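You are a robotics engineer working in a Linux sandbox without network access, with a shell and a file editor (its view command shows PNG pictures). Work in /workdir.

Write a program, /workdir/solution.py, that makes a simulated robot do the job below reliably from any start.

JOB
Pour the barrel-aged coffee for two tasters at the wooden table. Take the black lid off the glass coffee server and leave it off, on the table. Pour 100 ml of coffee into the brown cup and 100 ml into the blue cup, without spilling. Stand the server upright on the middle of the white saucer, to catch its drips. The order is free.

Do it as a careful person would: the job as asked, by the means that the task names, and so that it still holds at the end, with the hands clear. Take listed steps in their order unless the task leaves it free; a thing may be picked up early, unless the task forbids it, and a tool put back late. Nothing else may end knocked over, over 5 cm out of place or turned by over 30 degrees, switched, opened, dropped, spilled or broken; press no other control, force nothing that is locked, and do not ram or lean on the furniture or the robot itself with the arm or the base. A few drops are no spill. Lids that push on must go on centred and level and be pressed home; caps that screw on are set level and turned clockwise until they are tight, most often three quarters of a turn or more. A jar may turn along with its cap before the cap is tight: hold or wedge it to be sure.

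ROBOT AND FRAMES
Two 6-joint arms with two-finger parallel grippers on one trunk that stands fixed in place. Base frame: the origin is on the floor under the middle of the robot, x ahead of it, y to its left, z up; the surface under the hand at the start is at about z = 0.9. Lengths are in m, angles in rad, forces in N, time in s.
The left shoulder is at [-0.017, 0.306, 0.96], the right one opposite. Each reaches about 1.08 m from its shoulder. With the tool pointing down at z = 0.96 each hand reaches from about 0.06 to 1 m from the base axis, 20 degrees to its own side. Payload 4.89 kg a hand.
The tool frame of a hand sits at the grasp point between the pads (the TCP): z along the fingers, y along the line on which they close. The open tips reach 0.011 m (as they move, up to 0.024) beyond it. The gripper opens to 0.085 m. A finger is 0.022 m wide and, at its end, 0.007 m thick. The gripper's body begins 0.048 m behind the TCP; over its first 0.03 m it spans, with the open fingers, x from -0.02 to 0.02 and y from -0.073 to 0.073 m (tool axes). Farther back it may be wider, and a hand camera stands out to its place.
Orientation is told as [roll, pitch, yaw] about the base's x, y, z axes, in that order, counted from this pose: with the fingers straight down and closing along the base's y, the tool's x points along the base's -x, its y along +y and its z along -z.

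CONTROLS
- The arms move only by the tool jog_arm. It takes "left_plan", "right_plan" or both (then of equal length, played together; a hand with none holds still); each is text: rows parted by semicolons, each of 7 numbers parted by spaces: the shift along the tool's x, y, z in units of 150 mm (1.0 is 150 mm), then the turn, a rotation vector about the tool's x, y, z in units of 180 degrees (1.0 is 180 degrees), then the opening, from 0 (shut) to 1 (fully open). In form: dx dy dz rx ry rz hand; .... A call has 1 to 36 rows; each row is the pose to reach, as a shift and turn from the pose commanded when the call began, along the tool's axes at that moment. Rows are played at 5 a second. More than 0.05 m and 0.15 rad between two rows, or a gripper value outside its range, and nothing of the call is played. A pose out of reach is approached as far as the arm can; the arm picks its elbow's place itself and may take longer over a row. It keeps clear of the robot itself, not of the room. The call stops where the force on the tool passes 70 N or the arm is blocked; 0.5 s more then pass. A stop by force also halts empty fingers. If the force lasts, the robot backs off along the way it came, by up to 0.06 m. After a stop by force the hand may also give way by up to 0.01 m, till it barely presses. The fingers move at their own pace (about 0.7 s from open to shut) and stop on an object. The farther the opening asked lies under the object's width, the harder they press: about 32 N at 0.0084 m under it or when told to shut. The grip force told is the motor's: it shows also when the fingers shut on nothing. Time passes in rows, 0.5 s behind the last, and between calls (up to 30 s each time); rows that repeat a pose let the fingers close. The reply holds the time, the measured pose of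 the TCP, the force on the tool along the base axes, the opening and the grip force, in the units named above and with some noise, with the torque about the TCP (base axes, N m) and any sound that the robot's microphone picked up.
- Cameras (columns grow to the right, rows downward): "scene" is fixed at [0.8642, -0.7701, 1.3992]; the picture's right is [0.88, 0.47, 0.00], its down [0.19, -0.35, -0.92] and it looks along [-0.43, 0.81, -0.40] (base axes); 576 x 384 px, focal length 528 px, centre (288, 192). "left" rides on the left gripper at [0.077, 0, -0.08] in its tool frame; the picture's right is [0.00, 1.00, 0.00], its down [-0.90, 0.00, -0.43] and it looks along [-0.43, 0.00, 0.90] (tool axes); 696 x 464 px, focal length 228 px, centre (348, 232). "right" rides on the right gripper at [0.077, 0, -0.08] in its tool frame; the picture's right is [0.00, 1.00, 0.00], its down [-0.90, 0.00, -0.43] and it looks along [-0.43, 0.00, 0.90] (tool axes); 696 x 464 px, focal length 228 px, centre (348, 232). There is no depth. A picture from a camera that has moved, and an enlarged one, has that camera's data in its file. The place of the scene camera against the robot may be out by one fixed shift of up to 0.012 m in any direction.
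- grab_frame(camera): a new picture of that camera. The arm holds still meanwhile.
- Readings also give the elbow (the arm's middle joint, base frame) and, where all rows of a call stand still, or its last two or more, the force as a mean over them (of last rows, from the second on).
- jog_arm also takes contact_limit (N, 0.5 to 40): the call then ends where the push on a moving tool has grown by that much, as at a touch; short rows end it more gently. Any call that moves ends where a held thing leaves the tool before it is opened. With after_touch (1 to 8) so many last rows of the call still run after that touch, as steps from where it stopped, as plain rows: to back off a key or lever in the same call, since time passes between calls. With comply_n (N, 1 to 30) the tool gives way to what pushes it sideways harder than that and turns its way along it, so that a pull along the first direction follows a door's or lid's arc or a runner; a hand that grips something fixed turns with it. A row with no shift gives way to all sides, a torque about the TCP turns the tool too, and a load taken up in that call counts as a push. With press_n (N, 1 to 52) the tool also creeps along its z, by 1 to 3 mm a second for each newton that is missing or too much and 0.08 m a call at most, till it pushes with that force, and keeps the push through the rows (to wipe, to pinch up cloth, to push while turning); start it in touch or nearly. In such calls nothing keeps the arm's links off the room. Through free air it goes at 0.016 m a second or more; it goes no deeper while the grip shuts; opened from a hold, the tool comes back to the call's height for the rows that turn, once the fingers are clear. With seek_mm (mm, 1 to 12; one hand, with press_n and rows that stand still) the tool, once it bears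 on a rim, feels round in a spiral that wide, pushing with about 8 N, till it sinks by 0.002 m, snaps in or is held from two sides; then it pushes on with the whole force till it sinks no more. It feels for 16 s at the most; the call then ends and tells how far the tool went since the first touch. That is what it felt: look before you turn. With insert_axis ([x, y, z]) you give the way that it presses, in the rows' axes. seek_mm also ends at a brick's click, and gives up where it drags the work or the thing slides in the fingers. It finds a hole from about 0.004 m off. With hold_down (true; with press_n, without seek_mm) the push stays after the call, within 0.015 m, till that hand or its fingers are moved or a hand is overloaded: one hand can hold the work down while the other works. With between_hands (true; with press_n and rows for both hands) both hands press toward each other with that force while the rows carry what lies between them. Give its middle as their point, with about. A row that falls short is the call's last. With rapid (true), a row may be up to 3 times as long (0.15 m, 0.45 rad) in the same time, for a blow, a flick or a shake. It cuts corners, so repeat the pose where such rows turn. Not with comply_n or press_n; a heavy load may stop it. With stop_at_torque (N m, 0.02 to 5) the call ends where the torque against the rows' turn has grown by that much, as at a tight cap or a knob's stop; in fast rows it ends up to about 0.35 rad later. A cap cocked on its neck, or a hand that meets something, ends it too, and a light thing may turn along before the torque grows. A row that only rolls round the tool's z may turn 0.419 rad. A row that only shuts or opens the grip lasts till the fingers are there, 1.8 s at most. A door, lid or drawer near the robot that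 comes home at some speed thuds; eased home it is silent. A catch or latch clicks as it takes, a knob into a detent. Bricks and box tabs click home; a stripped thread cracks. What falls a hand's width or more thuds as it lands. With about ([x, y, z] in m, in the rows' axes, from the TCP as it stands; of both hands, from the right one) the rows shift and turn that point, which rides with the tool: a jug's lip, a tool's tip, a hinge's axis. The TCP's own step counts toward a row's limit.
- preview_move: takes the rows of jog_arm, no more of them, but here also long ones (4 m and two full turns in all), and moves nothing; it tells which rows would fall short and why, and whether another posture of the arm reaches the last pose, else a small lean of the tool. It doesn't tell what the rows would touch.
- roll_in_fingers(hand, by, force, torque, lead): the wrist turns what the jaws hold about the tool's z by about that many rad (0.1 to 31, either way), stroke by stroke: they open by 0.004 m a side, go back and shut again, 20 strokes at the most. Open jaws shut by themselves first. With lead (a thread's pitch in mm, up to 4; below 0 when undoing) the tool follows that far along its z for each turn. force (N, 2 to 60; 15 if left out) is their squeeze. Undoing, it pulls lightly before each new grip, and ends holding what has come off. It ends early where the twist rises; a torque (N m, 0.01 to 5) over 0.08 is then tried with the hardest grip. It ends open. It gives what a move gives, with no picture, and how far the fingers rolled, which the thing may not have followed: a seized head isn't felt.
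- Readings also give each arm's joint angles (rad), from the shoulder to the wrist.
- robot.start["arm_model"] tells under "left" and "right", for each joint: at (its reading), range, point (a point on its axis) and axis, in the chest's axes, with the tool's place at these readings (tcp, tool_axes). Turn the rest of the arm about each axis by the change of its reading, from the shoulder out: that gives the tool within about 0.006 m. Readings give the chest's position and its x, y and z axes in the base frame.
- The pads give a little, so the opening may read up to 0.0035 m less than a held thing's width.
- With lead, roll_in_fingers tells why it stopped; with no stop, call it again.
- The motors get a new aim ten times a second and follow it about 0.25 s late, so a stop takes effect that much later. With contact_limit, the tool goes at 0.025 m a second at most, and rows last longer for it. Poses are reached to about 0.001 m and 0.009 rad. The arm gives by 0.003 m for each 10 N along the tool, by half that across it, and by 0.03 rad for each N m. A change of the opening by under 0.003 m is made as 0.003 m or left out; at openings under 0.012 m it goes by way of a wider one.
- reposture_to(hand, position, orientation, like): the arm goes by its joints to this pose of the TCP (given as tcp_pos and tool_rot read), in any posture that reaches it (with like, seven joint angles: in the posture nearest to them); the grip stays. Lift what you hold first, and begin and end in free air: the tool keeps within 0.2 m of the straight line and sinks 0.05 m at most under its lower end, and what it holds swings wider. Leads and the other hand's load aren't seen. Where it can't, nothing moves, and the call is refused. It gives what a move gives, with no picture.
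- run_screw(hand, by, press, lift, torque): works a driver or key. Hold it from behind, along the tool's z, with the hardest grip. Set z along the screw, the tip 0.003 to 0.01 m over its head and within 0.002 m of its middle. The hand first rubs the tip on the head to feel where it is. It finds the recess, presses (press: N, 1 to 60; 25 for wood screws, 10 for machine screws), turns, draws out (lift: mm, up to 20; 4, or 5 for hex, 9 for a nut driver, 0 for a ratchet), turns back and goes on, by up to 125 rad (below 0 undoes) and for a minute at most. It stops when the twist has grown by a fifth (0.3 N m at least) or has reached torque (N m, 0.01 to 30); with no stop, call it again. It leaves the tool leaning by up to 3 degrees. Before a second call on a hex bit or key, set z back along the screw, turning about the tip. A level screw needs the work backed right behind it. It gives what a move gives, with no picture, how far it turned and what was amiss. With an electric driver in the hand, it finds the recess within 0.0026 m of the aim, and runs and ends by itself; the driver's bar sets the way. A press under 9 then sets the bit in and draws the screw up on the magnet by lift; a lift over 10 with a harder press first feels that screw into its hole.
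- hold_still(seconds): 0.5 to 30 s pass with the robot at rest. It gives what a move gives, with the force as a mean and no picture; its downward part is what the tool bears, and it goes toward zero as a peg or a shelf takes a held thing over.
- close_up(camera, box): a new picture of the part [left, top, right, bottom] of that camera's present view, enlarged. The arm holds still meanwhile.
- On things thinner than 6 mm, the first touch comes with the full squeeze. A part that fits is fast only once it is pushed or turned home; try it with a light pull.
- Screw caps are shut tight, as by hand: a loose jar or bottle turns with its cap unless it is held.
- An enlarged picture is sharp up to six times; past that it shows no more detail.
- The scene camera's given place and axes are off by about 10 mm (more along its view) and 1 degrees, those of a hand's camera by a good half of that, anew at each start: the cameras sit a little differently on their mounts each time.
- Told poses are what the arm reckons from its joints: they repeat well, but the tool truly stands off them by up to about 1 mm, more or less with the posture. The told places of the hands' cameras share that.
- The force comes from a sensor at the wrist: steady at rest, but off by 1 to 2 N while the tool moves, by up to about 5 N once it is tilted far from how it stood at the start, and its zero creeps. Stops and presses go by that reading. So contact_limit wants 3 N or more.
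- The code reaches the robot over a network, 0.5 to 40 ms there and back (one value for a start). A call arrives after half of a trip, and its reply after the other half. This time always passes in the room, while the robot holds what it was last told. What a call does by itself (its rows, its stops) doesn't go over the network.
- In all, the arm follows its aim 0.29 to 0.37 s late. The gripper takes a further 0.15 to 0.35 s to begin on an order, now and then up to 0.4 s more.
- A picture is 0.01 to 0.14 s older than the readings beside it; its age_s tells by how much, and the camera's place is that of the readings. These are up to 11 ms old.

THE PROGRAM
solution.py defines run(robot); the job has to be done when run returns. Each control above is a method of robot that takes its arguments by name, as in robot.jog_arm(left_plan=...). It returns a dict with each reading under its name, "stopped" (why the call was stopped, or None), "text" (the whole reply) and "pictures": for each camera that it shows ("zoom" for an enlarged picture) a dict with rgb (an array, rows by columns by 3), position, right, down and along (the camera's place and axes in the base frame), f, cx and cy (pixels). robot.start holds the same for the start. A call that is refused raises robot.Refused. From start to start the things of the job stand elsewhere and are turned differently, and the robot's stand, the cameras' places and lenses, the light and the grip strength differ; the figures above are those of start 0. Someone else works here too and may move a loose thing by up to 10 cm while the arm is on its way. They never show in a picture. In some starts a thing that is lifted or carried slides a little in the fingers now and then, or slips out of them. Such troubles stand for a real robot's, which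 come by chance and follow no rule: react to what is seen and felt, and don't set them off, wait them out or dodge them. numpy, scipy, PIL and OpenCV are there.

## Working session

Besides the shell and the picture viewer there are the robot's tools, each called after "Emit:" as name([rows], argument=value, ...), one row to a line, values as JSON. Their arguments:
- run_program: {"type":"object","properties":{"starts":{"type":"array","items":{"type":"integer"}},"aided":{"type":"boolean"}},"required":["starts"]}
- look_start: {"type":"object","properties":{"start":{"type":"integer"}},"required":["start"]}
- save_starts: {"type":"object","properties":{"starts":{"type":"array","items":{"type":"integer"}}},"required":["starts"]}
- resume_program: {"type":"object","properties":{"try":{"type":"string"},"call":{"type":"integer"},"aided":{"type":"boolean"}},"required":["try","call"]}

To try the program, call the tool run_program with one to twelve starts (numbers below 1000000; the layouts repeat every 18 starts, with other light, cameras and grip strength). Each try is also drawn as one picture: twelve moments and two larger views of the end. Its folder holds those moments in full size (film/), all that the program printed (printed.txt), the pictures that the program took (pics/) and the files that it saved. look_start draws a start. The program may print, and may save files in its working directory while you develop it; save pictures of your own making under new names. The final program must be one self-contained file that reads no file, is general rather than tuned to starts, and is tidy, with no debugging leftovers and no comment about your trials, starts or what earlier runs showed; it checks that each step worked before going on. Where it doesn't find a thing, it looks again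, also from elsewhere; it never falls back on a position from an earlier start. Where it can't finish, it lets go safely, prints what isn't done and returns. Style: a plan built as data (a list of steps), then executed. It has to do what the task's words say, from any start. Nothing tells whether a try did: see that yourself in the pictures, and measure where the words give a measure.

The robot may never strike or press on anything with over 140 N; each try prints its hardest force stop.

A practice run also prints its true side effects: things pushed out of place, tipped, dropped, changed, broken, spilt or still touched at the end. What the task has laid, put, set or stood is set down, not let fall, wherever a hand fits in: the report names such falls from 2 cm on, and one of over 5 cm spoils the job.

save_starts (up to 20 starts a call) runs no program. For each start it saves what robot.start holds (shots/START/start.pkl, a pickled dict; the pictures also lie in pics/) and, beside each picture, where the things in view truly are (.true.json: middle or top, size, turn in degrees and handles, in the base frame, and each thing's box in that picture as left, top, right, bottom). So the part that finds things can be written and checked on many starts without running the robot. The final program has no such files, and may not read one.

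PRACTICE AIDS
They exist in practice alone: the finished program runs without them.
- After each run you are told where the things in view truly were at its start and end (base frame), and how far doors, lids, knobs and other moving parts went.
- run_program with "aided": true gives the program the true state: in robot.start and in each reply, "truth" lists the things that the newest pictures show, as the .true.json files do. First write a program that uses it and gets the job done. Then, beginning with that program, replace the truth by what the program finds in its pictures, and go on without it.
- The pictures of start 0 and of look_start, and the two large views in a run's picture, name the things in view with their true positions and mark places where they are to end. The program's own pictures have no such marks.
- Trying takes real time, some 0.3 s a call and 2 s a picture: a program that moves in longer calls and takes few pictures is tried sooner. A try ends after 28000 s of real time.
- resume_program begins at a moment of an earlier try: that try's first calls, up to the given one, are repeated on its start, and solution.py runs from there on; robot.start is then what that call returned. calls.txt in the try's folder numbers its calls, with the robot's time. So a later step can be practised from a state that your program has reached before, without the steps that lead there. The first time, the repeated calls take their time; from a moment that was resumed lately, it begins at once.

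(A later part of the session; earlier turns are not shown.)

Emit:
run_program(starts=[0,1,2,3,4,5], aided=true)

```text
start 0: the program ran to its end; ended at 222 s after 109 calls; force stops 0; side effects: server is still touched; picture: runs/017_start0/film.png
truly, at the start (base frame, m): coffee server middle [0.525, -0.283, 0.96], turned 171.0 degrees; coffee cup middle [0.336, -0.238, 0.929], turned 143.0 degrees; coffee cup middle [0.36, 0.107, 0.929], turned -69.0 degrees; saucer middle [0.718, 0.096, 0.91], turned -116.0 degrees; server lid middle [0.514, -0.282, 1.017], turned 171.0 degrees; coffee bag middle [0.508, 0.242, 0.992], turned 71.0 degrees
truly, at the end (base frame, m): coffee server middle [0.296, -0.061, 1.048], turned 78.0 degrees; coffee cup middle [0.336, -0.238, 0.929], turned 143.0 degrees; coffee cup middle [0.36, 0.107, 0.929], turned -69.0 degrees; saucer middle [0.718, 0.096, 0.91], turned -116.0 degrees; server lid middle [0.518, -0.123, 0.911], turned 171.0 degrees; coffee bag middle [0.508, 0.242, 0.992], turned 71.0 degrees
truly, parts that move: kitchen scale tare button slides from 0 (shut) to 2 (open) mm: -0 at the start, -0 to -0 on the way, -0 at the end
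A cup holds 99 ml.
Could not pour 100 ml into the other cup: the server is not seen in the hand.
Could not pour 100 ml into the other cup: the server is not seen in the hand.
Could not pour 100 ml into the other cup: the server is not seen in the hand.
Could not pour 100 ml into the other cup: the server is not seen in the hand.
Could not pour 100 ml into the other cup: the server is not seen in the hand.
Could not let go safely: the server is not seen in the hand.
Could not let go safely: the server is not seen in the hand.
Could not let go safely: the server is not seen in the hand.
Could not let go safely: the server is not seen in the hand.
Could not let go safely: the server is not seen in the hand.
Not done: pour 100 ml into the other cup; stand the server on the middle of the saucer; take the hands clear.

start 1: the program ran to its end; ended at 347 s after 143 calls; force stops 0; side effects: none; picture: runs/017_start1/film.png
truly, at the start (base frame, m): coffee server middle [0.764, 0.206, 0.96], turned 105.0 degrees; coffee cup middle [0.981, 0.033, 0.929], turned 128.0 degrees; coffee cup middle [0.695, -0.121, 0.929], turned -81.0 degrees; saucer middle [0.366, -0.048, 0.91], turned 10.0 degrees; kitchen scale middle [0.56, 0.23, 0.909], turned -90.0 degrees; kitchen scale tare button middle [0.474, 0.175, 0.919], slid to -0.0 (shut 0.0, open 0.002); server lid middle [0.761, 0.217, 1.017], turned 105.0 degrees; teaspoon middle [0.57, -0.23, 0.907], turned -6.0 degrees
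truly, at the end (base frame, m): coffee server middle [0.298, 0.099, 0.96], turned 66.0 degrees; coffee cup middle [0.981, 0.033, 0.929], turned 128.0 degrees; coffee cup middle [0.695, -0.121, 0.929], turned -81.0 degrees; saucer middle [0.366, -0.048, 0.91], turned 10.0 degrees
truly, parts that move: kitchen scale tare button slides from 0 (shut) to 2 (open) mm: -0 at the start, -0 to -0 on the way, -0 at the end
A cup holds 98 ml.
Could not pour 100 ml into the other cup: the inside of the cup is not in sight.
Could not pour 100 ml into the other cup: the inside of the cup is not in sight.
Could not pour 100 ml into the other cup: the inside of the cup is not in sight.
Could not pour 100 ml into the other cup: the inside of the cup is not in sight.
Could not pour 100 ml into the other cup: the cup is not to be seen.
Not done: pour 100 ml into the other cup; stand the server on the middle of the saucer; take the hands clear.

start 2: the program ran to its end; ended at 359 s after 155 calls; force stops 0; side effects: none; picture: runs/017_start2/film.png
truly, at the start (base frame, m): coffee server middle [0.507, -0.285, 0.96], turned 68.0 degrees; coffee cup middle [0.273, 0.108, 0.929], turned 83.0 degrees; coffee cup middle [0.687, 0.069, 0.929], turned -88.0 degrees; saucer middle [1.032, 0.16, 0.91], turned 122.0 degrees; server lid middle [0.511, -0.275, 1.017], turned 68.0 degrees; coffee bag middle [0.565, 0.331, 0.992], turned 71.0 degrees; teaspoon middle [0.83, 0.23, 0.907], turned 174.0 degrees
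truly, at the end (base frame, m): coffee server middle [1.026, 0.162, 0.97], turned 0.0 degrees; coffee cup middle [0.273, 0.108, 0.929], turned 83.0 degrees; coffee cup middle [0.687, 0.069, 0.929], turned -88.0 degrees; saucer middle [1.033, 0.16, 0.91], turned 122.0 degrees; coffee bag middle [0.565, 0.331, 0.992], turned 71.0 degrees
truly, parts that move: kitchen scale tare button slides from 0 (shut) to 2 (open) mm: -0 at the start, -0 to -0 on the way, -0 at the end
A cup holds 98 ml.
A cup holds 100 ml.
Done.

start 3: the program ran to its end; ended at 131 s after 67 calls; force stops 0; side effects: server is still touched; picture: runs/017_start3/film.png
truly, at the start (base frame, m): coffee server middle [0.634, 0.107, 0.96], turned -161.0 degrees; coffee cup middle [0.288, 0.05, 0.929], turned 121.0 degrees; coffee cup middle [0.345, 0.322, 0.929], turned 101.0 degrees; saucer middle [0.942, 0.055, 0.91], turned 58.0 degrees; coffee bag middle [0.508, 0.381, 0.992], turned 71.0 degrees; server lid middle [0.624, 0.103, 1.017], turned -161.0 degrees
truly, at the end (base frame, m): coffee server middle [0.357, -0.085, 1.044], turned 162.0 degrees; coffee cup middle [0.288, 0.05, 0.929], turned 121.0 degrees; coffee cup middle [0.345, 0.322, 0.929], turned 101.0 degrees; saucer middle [0.942, 0.055, 0.91], turned 58.0 degrees
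truly, parts that move: kitchen scale tare button slides from 0 (shut) to 2 (open) mm: -0 at the start, -0 to -0 on the way, -0 at the end
Could not pour 100 ml into one cup: the server is not seen in the hand.
Could not pour 100 ml into one cup: the server is not seen in the hand.
Could not pour 100 ml into one cup: the server is not seen in the hand.
Could not pour 100 ml into one cup: the server is not seen in the hand.
Could not pour 100 ml into one cup: the server is not seen in the hand.
Could not let go safely: the server is not seen in the hand.
Could not let go safely: the server is not seen in the hand.
Could not let go safely: the server is not seen in the hand.
Could not let go safely: the server is not seen in the hand.
Could not let go safely: the server is not seen in the hand.
Not done: pour 100 ml into one cup; pour 100 ml into the other cup; stand the server on the middle of the saucer; take the hands clear.

start 4: the program ran to its end; ended at 314 s after 133 calls; force stops 0; side effects: none; picture: runs/017_start4/film.png
truly, at the start (base frame, m): coffee server middle [0.53, -0.143, 0.96], turned 85.0 degrees; coffee cup middle [0.397, -0.08, 0.929], turned -88.0 degrees; coffee cup middle [0.431, 0.251, 0.929], turned -178.0 degrees; saucer middle [0.829, 0.116, 0.91], turned -83.0 degrees; server lid middle [0.531, -0.132, 1.017], turned 85.0 degrees; coffee bag middle [0.592, 0.381, 0.992], turned 71.0 degrees; kitchen scale middle [0.84, -0.18, 0.909], turned 90.0 degrees
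truly, at the end (base frame, m): coffee server middle [0.829, 0.106, 0.971], turned 91.0 degrees; coffee cup middle [0.397, -0.08, 0.929], turned -88.0 degrees; coffee cup middle [0.431, 0.251, 0.929], turned -178.0 degrees; saucer middle [0.828, 0.117, 0.91], turned -85.0 degrees; coffee bag middle [0.592, 0.381, 0.992], turned 71.0 degrees
truly, parts that move: kitchen scale tare button slides from 0 (shut) to 2 (open) mm: -0 at the start, -0 to -0 on the way, -0 at the end
A cup holds 100 ml.
A cup holds 101 ml.
Done.

start 5: the program ran to its end; ended at 299 s after 134 calls; force stops 0; side effects: none; picture: runs/017_start5/film.png
truly, at the start (base frame, m): coffee server middle [0.377, -0.104, 0.96], turned 27.0 degrees; coffee cup middle [0.395, 0.2, 0.929], turned -4.0 degrees; coffee cup middle [0.727, -0.035, 0.929], turned -134.0 degrees; saucer middle [1.002, 0.078, 0.91], turned -114.0 degrees; server lid middle [0.387, -0.099, 1.017], turned 27.0 degrees; coffee bag middle [0.563, 0.331, 0.992], turned 71.0 degrees
truly, at the end (base frame, m): coffee server middle [0.993, 0.081, 0.971], turned -21.0 degrees; coffee cup middle [0.395, 0.2, 0.929], turned -3.0 degrees; coffee cup middle [0.727, -0.035, 0.929], turned -134.0 degrees; saucer middle [1.003, 0.077, 0.91], turned -112.0 degrees; coffee bag middle [0.563, 0.331, 0.992], turned 71.0 degrees; server lid middle [0.484, -0.23, 0.911], turned 27.0 degrees
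truly, parts that move: kitchen scale tare button slides from 0 (shut) to 2 (open) mm: -0 at the start, -0 to -0 on the way, -0 at the end
A cup holds 103 ml.
A cup holds 101 ml.
Done.
```

```bash
cd /workdir; for s in 0 3; do echo == $s; cut -c1-190 runs/017_start$s/log.txt | sed -n '/pick_up/,$p' | head -42; done
```

```text
== 0
[36 86s] > pick_up_server
[36 86s] > reach_handle ('right', 1, (-1, 23, 0)) 0.019
[38 93s] fit server 1 0.5125 -0.2861 0.9000 az -8.6 tilt 0.0 share 0.66 moved [-3.355 -3.306  0.   ] [0.  0.  0.1] T(0.5138 -0.2842 0.9000 az -9 tilt 0)
[40 95s] fit server 1 0.5123 -0.2871 0.9000 az -7.6 tilt 0.0 share 0.55 moved [-0.074 -0.99   0.   ] [0.  0.  0.9] T(0.5138 -0.2842 0.9000 az -9 tilt 0)
[41 98s] grip right 0.019 -> 0.0196 [0.5927, -0.2246, 1.0154] [0.4, -1.4, 0.4]
[44 104s] grip right 0 -> 0.0112 [0.5889, -0.2886, 0.988] [-0.7, -1.2, 0.1]
[47 108s] fit server 1 0.5151 -0.2885 1.0014 az -8.0 tilt 1.5 share 0.39 moved [ 2.182 -1.345  1.939] [ 0.8 -1.1 -0.1] T(0.5139 -0.2878 0.9990 az -11 tilt 1)
[47 108s] > carry 0.3944 -0.2417 0.9910 az -10.0 tilt 0.0
[49 113s] fit server 1 0.3947 -0.2426 0.9914 az 11.2 tilt 0.6 share 0.29 moved [ 0.292 -0.09  -0.12 ] [-0.3  0.  20.9] T(0.3950 -0.2415 0.9870 az -13 tilt 1)
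[49 113s] > find_again left cup 0.3235 -0.2292 0.9000 az -0.0 tilt 0.0
[49 113s] > watch left
[51 118s] fit cup 1 0.3243 -0.2274 0.9000 az 0.0 tilt 0.0 share 0.79 moved [0.814 1.83  0.   ] [0.  0.  0.1] T(0.3256 -0.2302 0.9000 az -37 tilt 0) T(0.3647 0.0949 0.9000 az 111 tilt 0)
[52 118s] ml 0.0 tilt 0.47 [1] w 0.0112
[55 128s] ml 0.0 tilt 45.44 [44] w 0.0112
[57 131s] ml 0.0 tilt 48.62 [47] w 0.0112
[59 134s] ml 0.0 tilt 52.02 [50] w 0.0112
[61 138s] ml 0.0 tilt 55.84 [54] w 0.0112
[63 141s] ml 0.0 tilt 59.10 [57] w 0.0112
[65 144s] ml 0.0 tilt 62.76 [61] w 0.0112
[67 148s] ml 0.0 tilt 66.19 [64] w 0.0112
[69 151s] ml 19.1 tilt 69.68 [68] w 0.0112
[71 156s] ml 23.8 tilt 69.68 [68] w 0.0112
[73 160s] ml 71.8 tilt 73.26 [71] w 0.0112
[75 164s] ml 64.2 tilt 73.26 [71] w 0.0112
[77 168s] ml 97.0 tilt 75.74 [74] w 0.0112
[79 173s] ml 89.6 tilt 75.74 [74] w 0.0112
[81 175s] ml 104.8 tilt 76.68 [75] w 0.0112
[83 180s] ml 97.5 tilt 76.68 [75] w 0.0112
[85 183s] ml 106.4 tilt 76.68 [75] w 0.0112
[87 188s] ml 99.2 tilt 76.68 [75] w 0.0112
[88 194s] > carry 0.3770 0.0257 0.9910 az -80.0 tilt 0.0
[91 205s] fit server 1 0.3977 0.0093 1.0142 az -75.1 tilt 4.7 share 0.06 moved [19.329 17.923 25.008] [ 5.  -0.   5.2] T(0.3753 0.0261 0.9850 az -102 tilt 2)
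[91 205s] > carry 0.3770 0.0257 0.9910 az -80.0 tilt 0.0
[93 207s] fit server 1 0.3957 0.0059 1.0174 az -36.9 tilt 2.7 share 0.10 moved [23.112 15.177 25.945] [ 2.6 -0.1 42.9] T(0.3742 0.0271 0.9870 az -101 tilt 1)
[93 207s] > carry 0.3770 0.0257 0.9910 az -80.0 tilt 0.0
[95 208s] fit server 1 0.3982 0.0081 1.0168 az -38.0 tilt 6.6 share 0.10 moved [21.31  18.058 25.283] [ 6.3 -1.9 41.9] T(0.3742 0.0261 0.9870 az -101 tilt 1)
[95 208s] > carry 0.3770 0.0257 0.9910 az -80.0 tilt 0.0
[97 210s] fit server 1 0.3911 0.0124 1.0200 az -35.9 tilt 12.9 share 0.09 moved [15.679 11.934 29.619] [ 0.6 13.2 43.6] T(0.3753 0.0261 0.9860 az -102 tilt 2)
[97 210s] > carry 0.3770 0.0257 0.9910 az -80.0 tilt 0.0
[99 211s] fit server 1 0.3857 0.0023 1.0209 az -20.5 tilt 11.9 share 0.09 moved [23.893  4.371 29.972] [-6.5 10.5 59.2] T(0.3752 0.0261 0.9860 az -101 tilt 2)
[99 211s] > stand_aside
[99 211s] > carry 0.3000 -0.0500 0.9900 az -80.0 tilt 0.0
== 3
[35 83s] > pick_up_server
[35 83s] > reach_handle ('left', 1, (-1, 23, 28)) 0.019
[37 90s] fit server 1 0.6230 0.1038 0.9000 az 7.8 tilt 0.0 share 0.53 moved [-4.685  1.444  0.   ] [0. 0. 9.] T(0.6233 0.1043 0.9000 az 19 tilt 0)
[39 92s] fit server 1 0.6233 0.1035 0.9000 az 11.4 tilt 0.0 share 0.55 moved [ 0.225 -0.302  0.   ] [0.  0.  3.6] T(0.6233 0.1043 0.9000 az 19 tilt 0)
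[40 94s] grip left 0.019 -> 0.0188 [0.717, 0.1808, 1.023] [0.5, 0.3, 0.2]
[44 101s] grip left 0 -> 0.0108 [0.6994, 0.1271, 0.9888] [-0.6, 1.0, 0.5]
[47 105s] fit server 1 0.6281 0.1133 0.9993 az 10.1 tilt 7.3 share 0.49 moved [ 5.251  9.003 -0.416] [ 7.2 -2.  -1.2] T(0.6271 0.1061 0.9900 az 15 tilt 7)
[47 105s] > carry 0.3166 -0.0013 0.9910 az -60.0 tilt 0.0
[49 112s] fit server 1 0.3624 -0.0159 1.0127 az -116.5 tilt 14.8 share 0.10 moved [36.916 32.916 21.245] [ 14.9  -4.6 -56.1] T(0.3274 0.0038 0.9710 az -60 tilt 13)
[49 112s] > carry 0.3166 -0.0013 0.9910 az -60.0 tilt 0.0
[51 114s] fit server 1 0.3635 -0.0108 1.0100 az -114.6 tilt 15.0 share 0.10 moved [32.623 35.715 18.639] [ 15.6  -2.2 -54.8] T(0.3282 0.0037 0.9700 az -59 tilt 13)
[51 114s] > carry 0.3166 -0.0013 0.9910 az -60.0 tilt 0.0
[53 115s] fit server 1 0.3628 -0.0121 1.0079 az -116.6 tilt 14.9 share 0.11 moved [31.376 34.684 17.34 ] [ 15.6  -1.8 -56.9] T(0.3292 0.0017 0.9690 az -59 tilt 13)
[53 115s] > carry 0.3166 -0.0013 0.9910 az -60.0 tilt 0.0
[55 116s] fit server 1 0.3492 -0.0090 1.0005 az -78.4 tilt 13.7 share 0.14 moved [23.396 24.583  8.907] [ 11.3  -7.2 -18.2] T(0.3272 0.0027 0.9700 az -59 tilt 13)
[55 116s] > carry 0.3166 -0.0013 0.9910 az -60.0 tilt 0.0
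[57 118s] fit server 1 0.3616 -0.0141 1.0086 az -112.2 tilt 14.6 share 0.12 moved [33.419 32.094 18.143] [ 14.8  -4.  -52.1] T(0.3292 0.0027 0.9700 az -59 tilt 13)
[57 118s] > stand_aside
[57 118s] > carry 0.3400 -0.0900 0.9900 az -20.0 tilt 0.0
[58 123s] > set_down 0.3400 -0.0900 0.9000 az -20.0 tilt 0.0
[59 123s] fit server 1 0.3605 -0.0769 0.9902 az -20.9 tilt 13.7 share 0.22 moved [14.746 18.49  -0.075] [ 9.7 -9.4  0.2] T(0.3463 -0.0805 0.9690 az -18 tilt 12)
[59 123s] ! set_down: the server is not seen in the hand
[59 123s] ! stand_aside: the server is not seen in the hand
[59 123s] > stand_aside
[59 123s] > carry 0.3400 -0.0900 0.9900 az -20.0 tilt 0.0
[60 125s] > set_down 0.3400 -0.0900 0.9000 az -20.0 tilt 0.0
[61 125s] fit server 1 0.3581 -0.0786 0.9894 az -22.7 tilt 12.5 share 0.18 moved [13.801 17.444 -0.859] [ 9.4 -8.7 -2.2] T(0.3453 -0.0815 0.9700 az -18 tilt 12)
[61 125s] ! set_down: the server is not seen in the hand
[61 125s] ! stand_aside: the server is not seen in the hand
[61 125s] > stand_aside
[61 125s] > carry 0.3400 -0.0900 0.9900 az -20.0 tilt 0.0
[62 127s] > set_down 0.3400 -0.0900 0.9000 az -20.0 tilt 0.0
[63 127s] fit server 1 0.3600 -0.0770 0.9902 az -20.6 tilt 13.7 share 0.23 moved [14.716 19.105  0.004] [ 9.9 -9.3 -0.1] T(0.3453 -0.0815 0.9690 az -18 tilt 12)
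[63 127s] ! set_down: the server is not seen in the hand
[63 127s] ! stand_aside: the server is not seen in the hand
[63 127s] > stand_aside
[63 127s] > carry 0.3400 -0.0900 0.9900 az -20.0 tilt 0.0
[64 129s] > set_down 0.3400 -0.0900 0.9000 az -20.0 tilt 0.0
[65 129s] fit server 1 0.3605 -0.0773 0.9893 az -21.5 tilt 13.5 share 0.20 moved [14.312 18.709 -0.192] [ 9.7 -8.9 -0.5] T(0.3463 -0.0815 0.9680 az -18 tilt 12)
[65 129s] ! set_down: the server is not seen in the hand
[65 129s] ! stand_aside: the server is not seen in the hand
[65 129s] > stand_aside
```

```bash
cd /workdir; cut -c1-190 runs/017_start1/log.txt | sed -n '/pick_up/,$p' | grep -v " ml " | head -70
```

```text
[35 85s] > pick_up_server
[35 85s] > reach_handle ('left', -1, (1, 16, 0)) 0.019
[39 97s] fit server 1 0.7594 0.2177 0.9000 az -75.8 tilt 0.0 share 0.57 moved [-1.188 -4.142  0.   ] [0.  0.  0.8] T(0.7601 0.2169 0.9000 az -75 tilt 0)
[41 99s] fit server 1 0.7599 0.2177 0.9000 az -75.9 tilt 0.0 share 0.56 moved [0.134 0.481 0.   ] [ 0.   0.  -0.1] T(0.7601 0.2169 0.9000 az -75 tilt 0)
[42 101s] grip left 0.019 -> 0.0189 [0.7036, 0.1302, 1.0063] [0.1, -1.3, -0.3]
[45 107s] grip left 0 -> 0.0113 [0.77, 0.1413, 0.9872] [0.1, -3.0, -0.6]
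[48 111s] fit server 1 0.7582 0.2171 1.0031 az -76.9 tilt 0.7 share 0.43 moved [-0.829 -1.727  3.064] [-0.8  0.2 -1.1] T(0.7611 0.2169 1.0000 az -75 tilt 1)
[48 111s] > carry 0.6614 -0.1966 0.9910 az -120.0 tilt 0.0
[50 118s] fit server 1 0.6591 -0.1983 0.9890 az -115.3 tilt 3.3 share 0.41 moved [ 3.17  -1.191 -1.452] [-1.7 -2.7  4.9] T(0.6635 -0.1991 0.9860 az -119 tilt 2)
[50 118s] > find_again right cup 0.6974 -0.1342 0.9000 az 0.0 tilt 0.0
[50 118s] > watch right
[52 125s] fit cup 1 0.6981 -0.1344 0.9000 az 2.1 tilt 0.0 share 0.67 moved [ 0.674 -0.165  0.   ] [0.  0.  2.1] T(0.9730 0.0432 0.9000 az -52 tilt 0) T(0.6970 -0.1338 0.9000 az 99 tilt 0)
[83 187s] > carry 0.9383 -0.0188 0.9910 az -120.0 tilt 0.0
[86 199s] fit server 1 0.9352 -0.0145 0.9922 az -124.6 tilt 3.4 share 0.44 moved [-1.657 -5.614  1.241] [-2.6  2.3 -4.2] T(0.9383 -0.0196 0.9850 az -124 tilt 3)
[86 199s] > find_again right cup 0.9743 0.0436 0.9000 az -0.1 tilt 0.0
[86 199s] > watch right
[88 203s] fit cup 1 0.9746 0.0441 0.9000 az -13.3 tilt 0.0 share 0.56 moved [0.269 0.548 0.   ] [  0.    0.  -13.2] T(0.9730 0.0432 0.9000 az -52 tilt 0) T(0.6970 -0.1338 0.9000 az 99 tilt 0
[93 220s] > carry 0.9386 -0.0182 0.9910 az -120.0 tilt 0.0
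[96 225s] fit server 1 0.9356 -0.0156 0.9919 az -122.4 tilt 2.3 share 0.45 moved [-0.502 -3.587  0.671] [-2.5  0.1 -2.1] T(0.9390 -0.0184 0.9880 az -122 tilt 2)
[96 225s] > find_again right cup 0.9746 0.0441 0.9000 az -13.3 tilt 0.0
[96 225s] > watch right
[98 229s] fit cup 1 0.9740 0.0438 0.9000 az -22.6 tilt 0.0 share 0.51 moved [-0.442 -0.424  0.   ] [ 0.   0.  -9.3] T(0.9730 0.0432 0.9000 az -52 tilt 0) T(0.6970 -0.1338 0.9000 az 99 tilt 0
[103 245s] > carry 0.9380 -0.0185 0.9910 az -120.0 tilt 0.0
[106 250s] fit server 1 0.9361 -0.0179 0.9911 az -122.1 tilt 2.0 share 0.45 moved [ 0.446 -2.081  0.05 ] [-1.9 -0.2 -1.8] T(0.9400 -0.0204 0.9880 az -122 tilt 2)
[106 250s] > find_again right cup 0.9740 0.0438 0.9000 az -22.6 tilt 0.0
[106 250s] > watch right
[108 255s] fit cup 1 0.9742 0.0446 0.9000 az -30.5 tilt 0.0 share 0.56 moved [-0.176  0.771  0.   ] [ 0.   0.  -7.9] T(0.9730 0.0432 0.9000 az -52 tilt 0) T(0.6970 -0.1338 0.9000 az 99 tilt 
[113 271s] > carry 0.9382 -0.0178 0.9910 az -120.0 tilt 0.0
[116 276s] fit server 1 0.9377 -0.0182 0.9905 az -120.3 tilt 0.2 share 0.46 moved [-0.107 -0.343  0.103] [-0.  -0.  -0.4] T(0.9405 -0.0191 0.9890 az -119 tilt 0)
[116 276s] > find_again right cup 0.9742 0.0446 0.9000 az -30.5 tilt 0.0
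[116 276s] > watch right
[118 281s] fit cup 1 0.9743 0.0440 0.9000 az -30.5 tilt 0.0 share 0.51 moved [ 0.399 -0.475  0.   ] [0. 0. 0.] T(0.9730 0.0432 0.9000 az -52 tilt 0) T(0.6970 -0.1338 0.9000 az 99 tilt 0)
[123 296s] > carry 0.9383 -0.0184 0.9910 az -120.0 tilt 0.0
[126 302s] fit server 1 0.9374 -0.0174 0.9914 az -128.1 tilt 1.8 share 0.45 moved [ 0.316 -1.379  0.219] [-2.  -0.4 -8.2] T(0.9410 -0.0194 0.9890 az -122 tilt 2)
[126 302s] > find_again right cup 0.9743 0.0440 0.9000 az -30.5 tilt 0.0
[126 302s] > watch right
[128 306s] fit cup 1 0.9747 0.0454 0.9000 az -31.0 tilt 0.0 share 0.15 moved [-0.358  1.456  0.   ] [ 0.   0.  -0.6] T(0.9730 0.0432 0.9000 az -52 tilt 0) T(0.6970 -0.1338 0.9000 az 99 tilt 
[128 306s] search cup [([1.108, 0.042], 0.16)]
[128 306s] > watch right
[130 311s] fit cup 1 0.9753 0.0435 0.9000 az -30.6 tilt 0.0 share 0.25 moved [1.126 0.051 0.   ] [ 0.   0.  -0.1] T(0.9730 0.0432 0.9000 az -52 tilt 0) T(0.6970 -0.1338 0.9000 az 99 tilt 0)
[130 311s] search cup [([0.98, 0.034], 0.1)]
[130 311s] > watch right
[132 313s] fit cup 1 0.9750 0.0442 0.9000 az -30.5 tilt 0.0 share 0.39 moved [0.564 0.546 0.   ] [ 0.  0. -0.] T(0.9730 0.0432 0.9000 az -52 tilt 0) T(0.6970 -0.1338 0.9000 az 99 tilt 0)
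[132 313s] search cup [([0.976, 0.042], 0.15)]
[132 313s] ! find_again: the cup is not to be seen
[132 313s] > stand_aside
[132 313s] > carry 0.3000 0.1100 0.9900 az -120.0 tilt 0.0
[134 328s] > set_down 0.3000 0.1100 0.9000 az -120.0 tilt 0.0
[135 328s] fit server 1 0.2992 0.1084 0.9904 az -119.4 tilt 0.3 share 0.49 moved [-0.013 -0.347 -0.047] [-0.1 -0.1  0.6] T(0.3024 0.1074 0.9890 az -113 tilt 0)
[137 332s] STOP stopped in row 7 (left hand): the force on the tool changed by as much as was asked; the commanded p {'left': ([0.2685, 0.04, 0.9824], [1.5, -1.8, -5.6], 0.0103)}
[137 332s] > let_go left 0.019
[138 334s] grip left 0.019 -> 0.0189 [0.2684, 0.04, 0.9825] [1.5, -2.2, -0.8]
[140 339s] grip left 0.085 -> 0.0851 [0.2037, 0.065, 0.9874] [1.9, -2.1, -1.4]
[141 339s] fit server 1 0.3010 0.1091 0.9000 az -114.0 tilt 0.0 share 0.67 moved [0.267 1.344 0.   ] [0. 0. 6.] T(0.3026 0.1093 0.9000 az -114 tilt 0)
```

```bash
cd /workdir; export OMP_NUM_THREADS=1 OPENBLAS_NUM_THREADS=1; ls runs/017_start1/v*level* | tr '\n' ' '; python3 dev/show.py runs/017_start0/v0{47,49,91}_server.pkl runs/017_start3/v0{37,39,47,49}_server.pkl runs/017_start1/v088_cup.pkl runs/017_start1/v091_level.pkl
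```

```text
runs/017_start1/v053_level.pkl runs/017_start1/v056_level.pkl runs/017_start1/v058_level.pkl runs/017_start1/v060_level.pkl runs/017_start1/v062_level.pkl runs/017_start1/v064_level.pkl runs/017_start1/v066_level.pkl runs/017_start1/v068_level.pkl runs/017_start1/v070_level.pkl runs/017_start1/v072_level.pkl runs/017_start1/v074_level.pkl runs/017_start1/v076_level.pkl runs/017_start1/v078_level.pkl runs/017_start1/v080_level.pkl runs/017_start1/v082_level.pkl runs/017_start1/v089_level.pkl runs/017_start1/v092_level.pkl runs/017_start1/v099_level.pkl runs/017_start1/v102_level.pkl runs/017_start1/v109_level.pkl runs/017_start1/v112_level.pkl runs/017_start1/v119_level.pkl runs/017_start1/v122_level.pkl Traceback (most recent call last):
  File "/workdir/dev/show.py", line 23, in <module>
    v,d=load(f); im=draw(v,d['kind'],[d['before'],d['after']],3,True) if 'after' in d else Image.fromarray(v.rgb.astype(np.uint8)); ims.append(im)
        ~~~~^^^
  File "/workdir/dev/show.py", line 6, in load
    d=pickle.load(open(f,'rb')); v=View(d['camera'],d['pic'],d['mounts'],d['opening'],d['wood']); return v,d
                  ~~~~^^^^^^^^
FileNotFoundError: [Errno 2] No such file or directory: 'runs/017_start1/v091_level.pkl'
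```

View /workdir/dev/o.png

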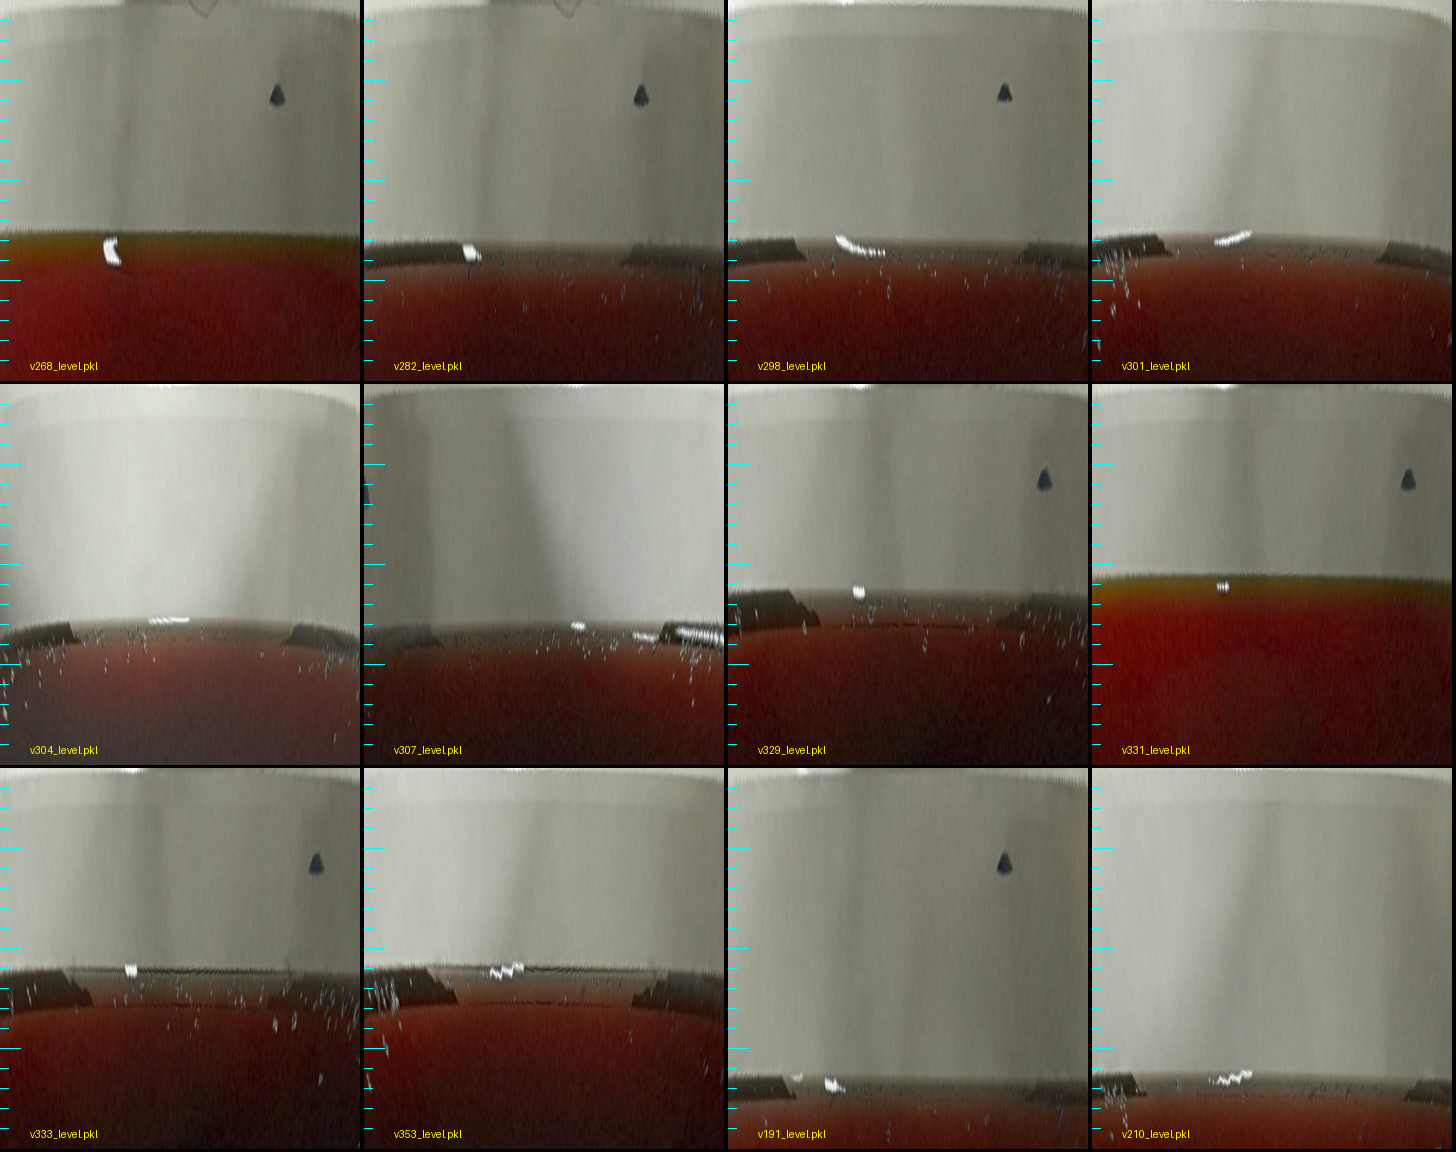

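```bash
cd /workdir; export OMP_NUM_THREADS=1 OPENBLAS_NUM_THREADS=1; python3 dev/show.py runs/017_start0/v0{47,49,91}_server.pkl runs/017_start3/v0{37,39,47,49}_server.pkl runs/017_start1/v088_cup.pkl runs/017_start1/v092_level.pkl
```

```text
(no output)
```

View /workdir/dev/o.png

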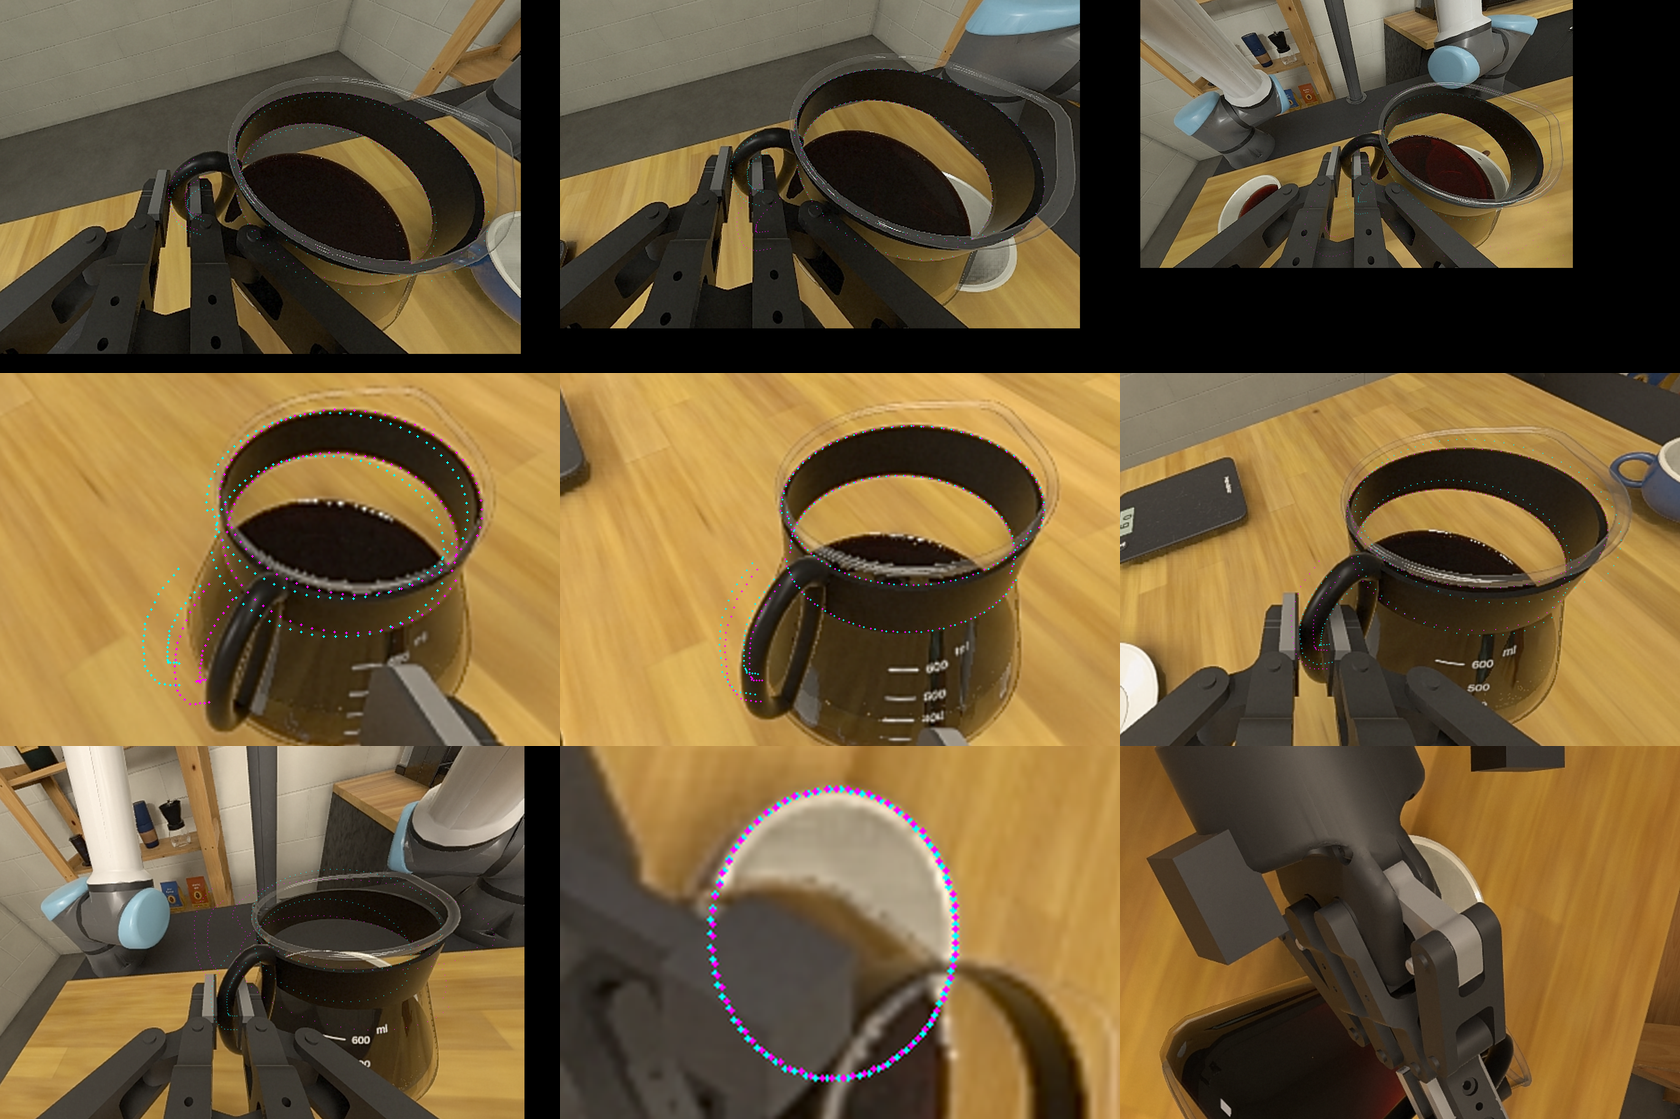

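```bash
cd /workdir; for s in 2 4 5; do echo == $s; cut -c1-170 runs/017_start$s/log.txt | grep -E "reach_handle|fit server|saucer|STOP|HEARD|carry|stand_aside" | sed 's/moved.*T(/T(/' | sed -n '1,40p'; done; head -12 runs/017_start3/log.txt | cut -c1-200
```

```text
== 2
[24 54s] fit server 10 0.5118 -0.2725 0.9000 az -112.5 tilt 0.0 share 0.56 T(0.5112 -0.2745 0.9000 az -112 tilt 0)
[26 66s] fit server 1 0.5159 -0.2738 0.9000 az -115.3 tilt 0.0 share 0.40 T(0.5112 -0.2745 0.9000 az -112 tilt 0)
[28 69s] STOP stopped in row 5 (right hand): the force on the tool changed by as much as was asked; the commanded  {'right': ([0.5161, -0.2739, 1.0348], [0.3, -0.4, 2.0],
[31 77s] HEARD pop
[32 78s] STOP stopped in row 6 (right hand): the force on the tool changed by as much as was asked; the commanded  {'right': ([0.3642, -0.2189, 0.9329], [0.0, 0.2, 1.4], 
[35 83s] > reach_handle ('right', -1, (1, 16, 0)) 0.019
[39 94s] fit server 1 0.5120 -0.2747 0.9000 az -111.9 tilt 0.0 share 0.65 T(0.5112 -0.2735 0.9000 az -112 tilt 0)
[41 96s] fit server 1 0.5116 -0.2747 0.9000 az -111.9 tilt 0.0 share 0.62 T(0.5112 -0.2735 0.9000 az -112 tilt 0)
[48 108s] fit server 1 0.5123 -0.2745 1.0017 az -112.3 tilt 1.0 share 0.28 T(0.5112 -0.2745 1.0000 az -112 tilt 1)
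[48 108s] > carry 0.6888 -0.0151 0.9910 az -90.0 tilt 0.0
[50 114s] fit server 1 0.6904 -0.0150 0.9906 az -89.9 tilt 0.3 share 0.35 T(0.6880 -0.0147 0.9900 az -90 tilt 0)
[81 179s] > carry 0.3390 0.0858 0.9910 az -30.0 tilt 0.0
[85 191s] fit server 1 0.3428 0.0843 0.9904 az -29.7 tilt 6.4 share 0.40 T(0.3407 0.0885 0.9820 az -35 tilt 7)
[116 258s] > stand_aside
[116 258s] > carry 0.4200 0.0300 0.9900 az -40.0 tilt 0.0
[119 268s] fit server 1 0.4191 0.0295 0.9899 az -40.2 tilt 0.4 share 0.43 T(0.4160 0.0280 0.9890 az -45 tilt 1)
[121 272s] STOP stopped in row 8 (right hand): the force on the tool changed by as much as was asked; the commanded  {'right': ([0.4652, -0.0325, 0.9844], [-1.6, 2.5, -6.
[125 279s] fit server 1 0.4200 0.0301 0.9000 az -44.2 tilt 0.0 share 0.84 T(0.4170 0.0280 0.9000 az -45 tilt 0)
[127 285s] > reach_handle ('left', 1, (1, 30, 14)) 0.019
[129 291s] fit server 1 0.4174 0.0276 0.9000 az -44.7 tilt 0.0 share 0.54 T(0.4170 0.0280 0.9000 az -45 tilt 0)
[131 293s] fit server 1 0.4169 0.0271 0.9000 az -44.7 tilt 0.0 share 0.65 T(0.4170 0.0280 0.9000 az -45 tilt 0)
[138 305s] fit server 1 0.4162 0.0267 1.0017 az -44.8 tilt 2.0 share 0.42 T(0.4180 0.0270 0.9980 az -45 tilt 2)
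[138 305s] > carry 1.0317 0.1610 0.9990 az 180.0 tilt 0.0
[141 328s] > find_again right saucer 1.0317 0.1610 0.9000 az -0.0 tilt 0.0
[143 334s] fit saucer 1 1.0353 0.1617 0.9000 az -0.1 tilt 0.0 share 0.75 T(1.0320 0.1600 0.9000 az -58 tilt 0)
[144 334s] fit server 1 1.0317 0.1600 0.9988 az 179.1 tilt 0.3 share 0.40 T(1.0323 0.1610 0.9990 az -180 tilt 1)
[146 338s] STOP stopped in row 7 (left hand): the force on the tool changed by as much as was asked; the commanded p {'left': ([0.959, 0.1687, 0.9999], [-3.0, -0.5, -1.5]
[150 345s] fit server 1 1.0360 0.1592 0.9090 az 178.1 tilt 0.0 share 0.49 T(1.0373 0.1620 0.9060 az -180 tilt 3)
[151 345s] fit saucer 1 1.0356 0.1618 0.9000 az -0.1 tilt 0.0 share 0.58 T(1.0330 0.1600 0.9000 az -58 tilt 0)
== 4
[24 56s] fit server 10 0.5297 -0.1325 0.9000 az -94.9 tilt 0.0 share 0.61 T(0.5310 -0.1317 0.9000 az -95 tilt 0)
[26 67s] fit server 1 0.5339 -0.1332 0.9000 az -97.8 tilt 0.0 share 0.40 T(0.5310 -0.1317 0.9000 az -95 tilt 0)
[28 70s] STOP stopped in row 5 (right hand): the force on the tool changed by as much as was asked; the commanded  {'right': ([0.5347, -0.1328, 1.0358], [0.1, 0.0, 1.0], 
[30 74s] HEARD pop
[32 81s] STOP stopped in row 6 (right hand): the force on the tool changed by as much as was asked; the commanded  {'right': ([0.5798, 0.0219, 0.9342], [0.2, -0.1, 1.6], 
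[35 85s] > reach_handle ('left', -1, (1, 23, 0)) 0.019
[41 104s] fit server 1 0.5319 -0.1334 0.9000 az -95.8 tilt 0.0 share 0.60 T(0.5320 -0.1337 0.9000 az -95 tilt 0)
[43 106s] fit server 1 0.5330 -0.1335 0.9000 az -96.5 tilt 0.0 share 0.50 T(0.5320 -0.1337 0.9000 az -95 tilt 0)
[50 119s] fit server 1 0.5319 -0.1375 1.0000 az -97.1 tilt 2.1 share 0.31 T(0.5336 -0.1357 0.9960 az -93 tilt 2)
[50 119s] > carry 0.3723 -0.1605 0.9910 az -110.0 tilt 0.0
[52 123s] fit server 1 0.3699 -0.1604 0.9916 az -110.3 tilt 0.2 share 0.39 T(0.3711 -0.1611 0.9890 az -106 tilt 0)
[89 202s] > carry 0.4421 0.1834 0.9910 az -70.0 tilt 0.0
[92 216s] fit server 1 0.4441 0.1865 0.9932 az -69.7 tilt 1.1 share 0.36 T(0.4444 0.1853 0.9890 az -66 tilt 1)
[117 276s] > carry 0.8291 0.1168 0.9990 az -90.0 tilt 0.0
[120 289s] > find_again right saucer 0.8291 0.1168 0.9000 az -0.0 tilt 0.0
[122 292s] fit saucer 1 0.8300 0.1166 0.9000 az -0.1 tilt 0.0 share 0.88 T(0.8290 0.1160 0.9000 az 97 tilt 0)
[123 292s] fit server 1 0.8286 0.1170 0.9985 az -89.9 tilt 0.6 share 0.40 T(0.8292 0.1163 0.9950 az -86 tilt 1)
[125 296s] STOP stopped in row 6 (left hand): the force on the tool changed by as much as was asked; the commanded p {'left': ([0.8224, 0.0408, 0.9989], [-1.5, 1.9, -2.0]
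[129 304s] fit server 1 0.8330 0.1170 0.9090 az -90.3 tilt 0.0 share 0.43 T(0.8288 0.1173 0.9100 az -89 tilt 1)
[130 304s] fit saucer 1 0.8289 0.1171 0.9000 az 3.8 tilt 0.0 share 0.35 T(0.8280 0.1170 0.9000 az 95 tilt 0)
== 5
[24 54s] fit server 10 0.3860 -0.0998 0.9000 az -152.5 tilt 0.0 share 0.57 T(0.3871 -0.0989 0.9000 az -153 tilt 0)
[26 67s] fit server 1 0.3873 -0.1002 0.9000 az -152.5 tilt 0.0 share 0.44 T(0.3871 -0.0989 0.9000 az -153 tilt 0)
[28 70s] STOP stopped in row 5 (right hand): the force on the tool changed by as much as was asked; the commanded  {'right': ([0.3872, -0.1001, 1.0347], [0.4, 0.3, 2.4], 
[30 73s] HEARD pop
[32 80s] STOP stopped in row 6 (right hand): the force on the tool changed by as much as was asked; the commanded  {'right': ([0.484, -0.2295, 0.9332], [0.5, -0.2, 0.8], 
[35 84s] > reach_handle ('right', 1, (-1, 23, 0)) 0.019
[37 91s] fit server 1 0.3856 -0.0987 0.9000 az -152.2 tilt 0.0 share 0.67 T(0.3871 -0.0989 0.9000 az -153 tilt 0)
[39 93s] fit server 1 0.3856 -0.0983 0.9000 az -151.3 tilt 0.0 share 0.48 T(0.3871 -0.0989 0.9000 az -153 tilt 0)
[46 105s] fit server 1 0.3834 -0.1001 1.0017 az -151.3 tilt 0.3 share 0.37 T(0.3852 -0.0980 1.0000 az -154 tilt 0)
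[46 105s] > carry 0.3623 0.1431 0.9910 az -130.0 tilt 0.0
[48 110s] fit server 1 0.3625 0.1433 0.9908 az -129.6 tilt 0.6 share 0.36 T(0.3637 0.1453 0.9880 az -133 tilt 0)
[87 186s] > carry 0.6474 -0.0577 0.9910 az -170.0 tilt 0.0
[90 196s] fit server 1 0.6483 -0.0585 0.9915 az -170.4 tilt 0.7 share 0.36 T(0.6492 -0.0578 0.9890 az -174 tilt 0)
[119 263s] > carry 1.0030 0.0770 0.9990 az 160.0 tilt 0.0
[121 273s] > find_again left saucer 1.0030 0.0770 0.9000 az -0.0 tilt 0.0
[123 277s] fit saucer 1 1.0021 0.0779 0.9000 az -0.0 tilt 0.0 share 0.65 T(1.0020 0.0780 0.9000 az 66 tilt 0)
[124 277s] fit server 1 1.0046 0.0748 1.0006 az 159.1 tilt 0.2 share 0.35 T(1.0064 0.0756 0.9970 az 157 tilt 1)
[126 280s] STOP stopped in row 6 (right hand): the force on the tool changed by as much as was asked; the commanded  {'right': ([0.929, 0.0954, 0.9992], [3.3, -1.9, -2.1]
[130 288s] fit server 1 1.0038 0.0814 0.9090 az 160.3 tilt 0.0 share 0.42 T(1.0035 0.0770 0.9100 az 159 tilt 1)
[131 288s] fit saucer 1 1.0022 0.0772 0.9000 az -0.0 tilt 0.0 share 0.58 T(1.0030 0.0770 0.9000 az 68 tilt 0)
[24 53s] > identify
[24 53s] mounts 3 {'left': array([-5.543, -0.17 , -2.568,  2.113, -8.756,  2.005]), 'right': array([ 1.2  ,  0.478, -6.735,  3.382,  3.776,  6.06 ])}
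[24 53s] fit server 10 0.6232 0.1029 0.9000 az 19.2 tilt 0.0 share 0.66 moved [ 0.154 -0.026  0.   ] [ 0.   0.  -0.8] T(0.6233 0.1033 0.9000 az 19 tilt 0)
[26 66s] fit server 1 0.6277 0.1023 0.9000 az -1.2 tilt 0.0 share 0.26 moved [ 4.058 -2.111  0.   ] [  0.    0.  -20.3] T(0.6233 0.1033 0.9000 az 19 tilt 0)
[28 69s] STOP stopped in row 5 (left hand): the force on the tool changed by as much as was asked; the commanded p {'left': ([0.628, 0.1024, 1.0351], [1.5, -0.5, 2.4], 0.0644)}
[30 72s] grip left 0 -> 0.0456 [0.6275, 0.1015, 1.0397] [-1.2, -2.4, 2.6]
[30 72s] > lay_lid_down left 0.6275 0.1015 1.0397 az 159.6 tilt 179.8
[31 77s] HEARD pop
[32 79s] STOP stopped in row 7 (left hand): the force on the tool changed by as much as was asked; the commanded p {'left': ([0.6513, 0.2617, 0.933], [0.1, -1.0, 2.1], 0.0456)}
[33 81s] grip left 0.064 -> 0.0636 [0.6513, 0.2617, 0.933] [0.2, -0.6, 1.2]
[35 83s] search lid [([0.648, 0.262], 0.84)]
[35 83s] > pick_up_server
```

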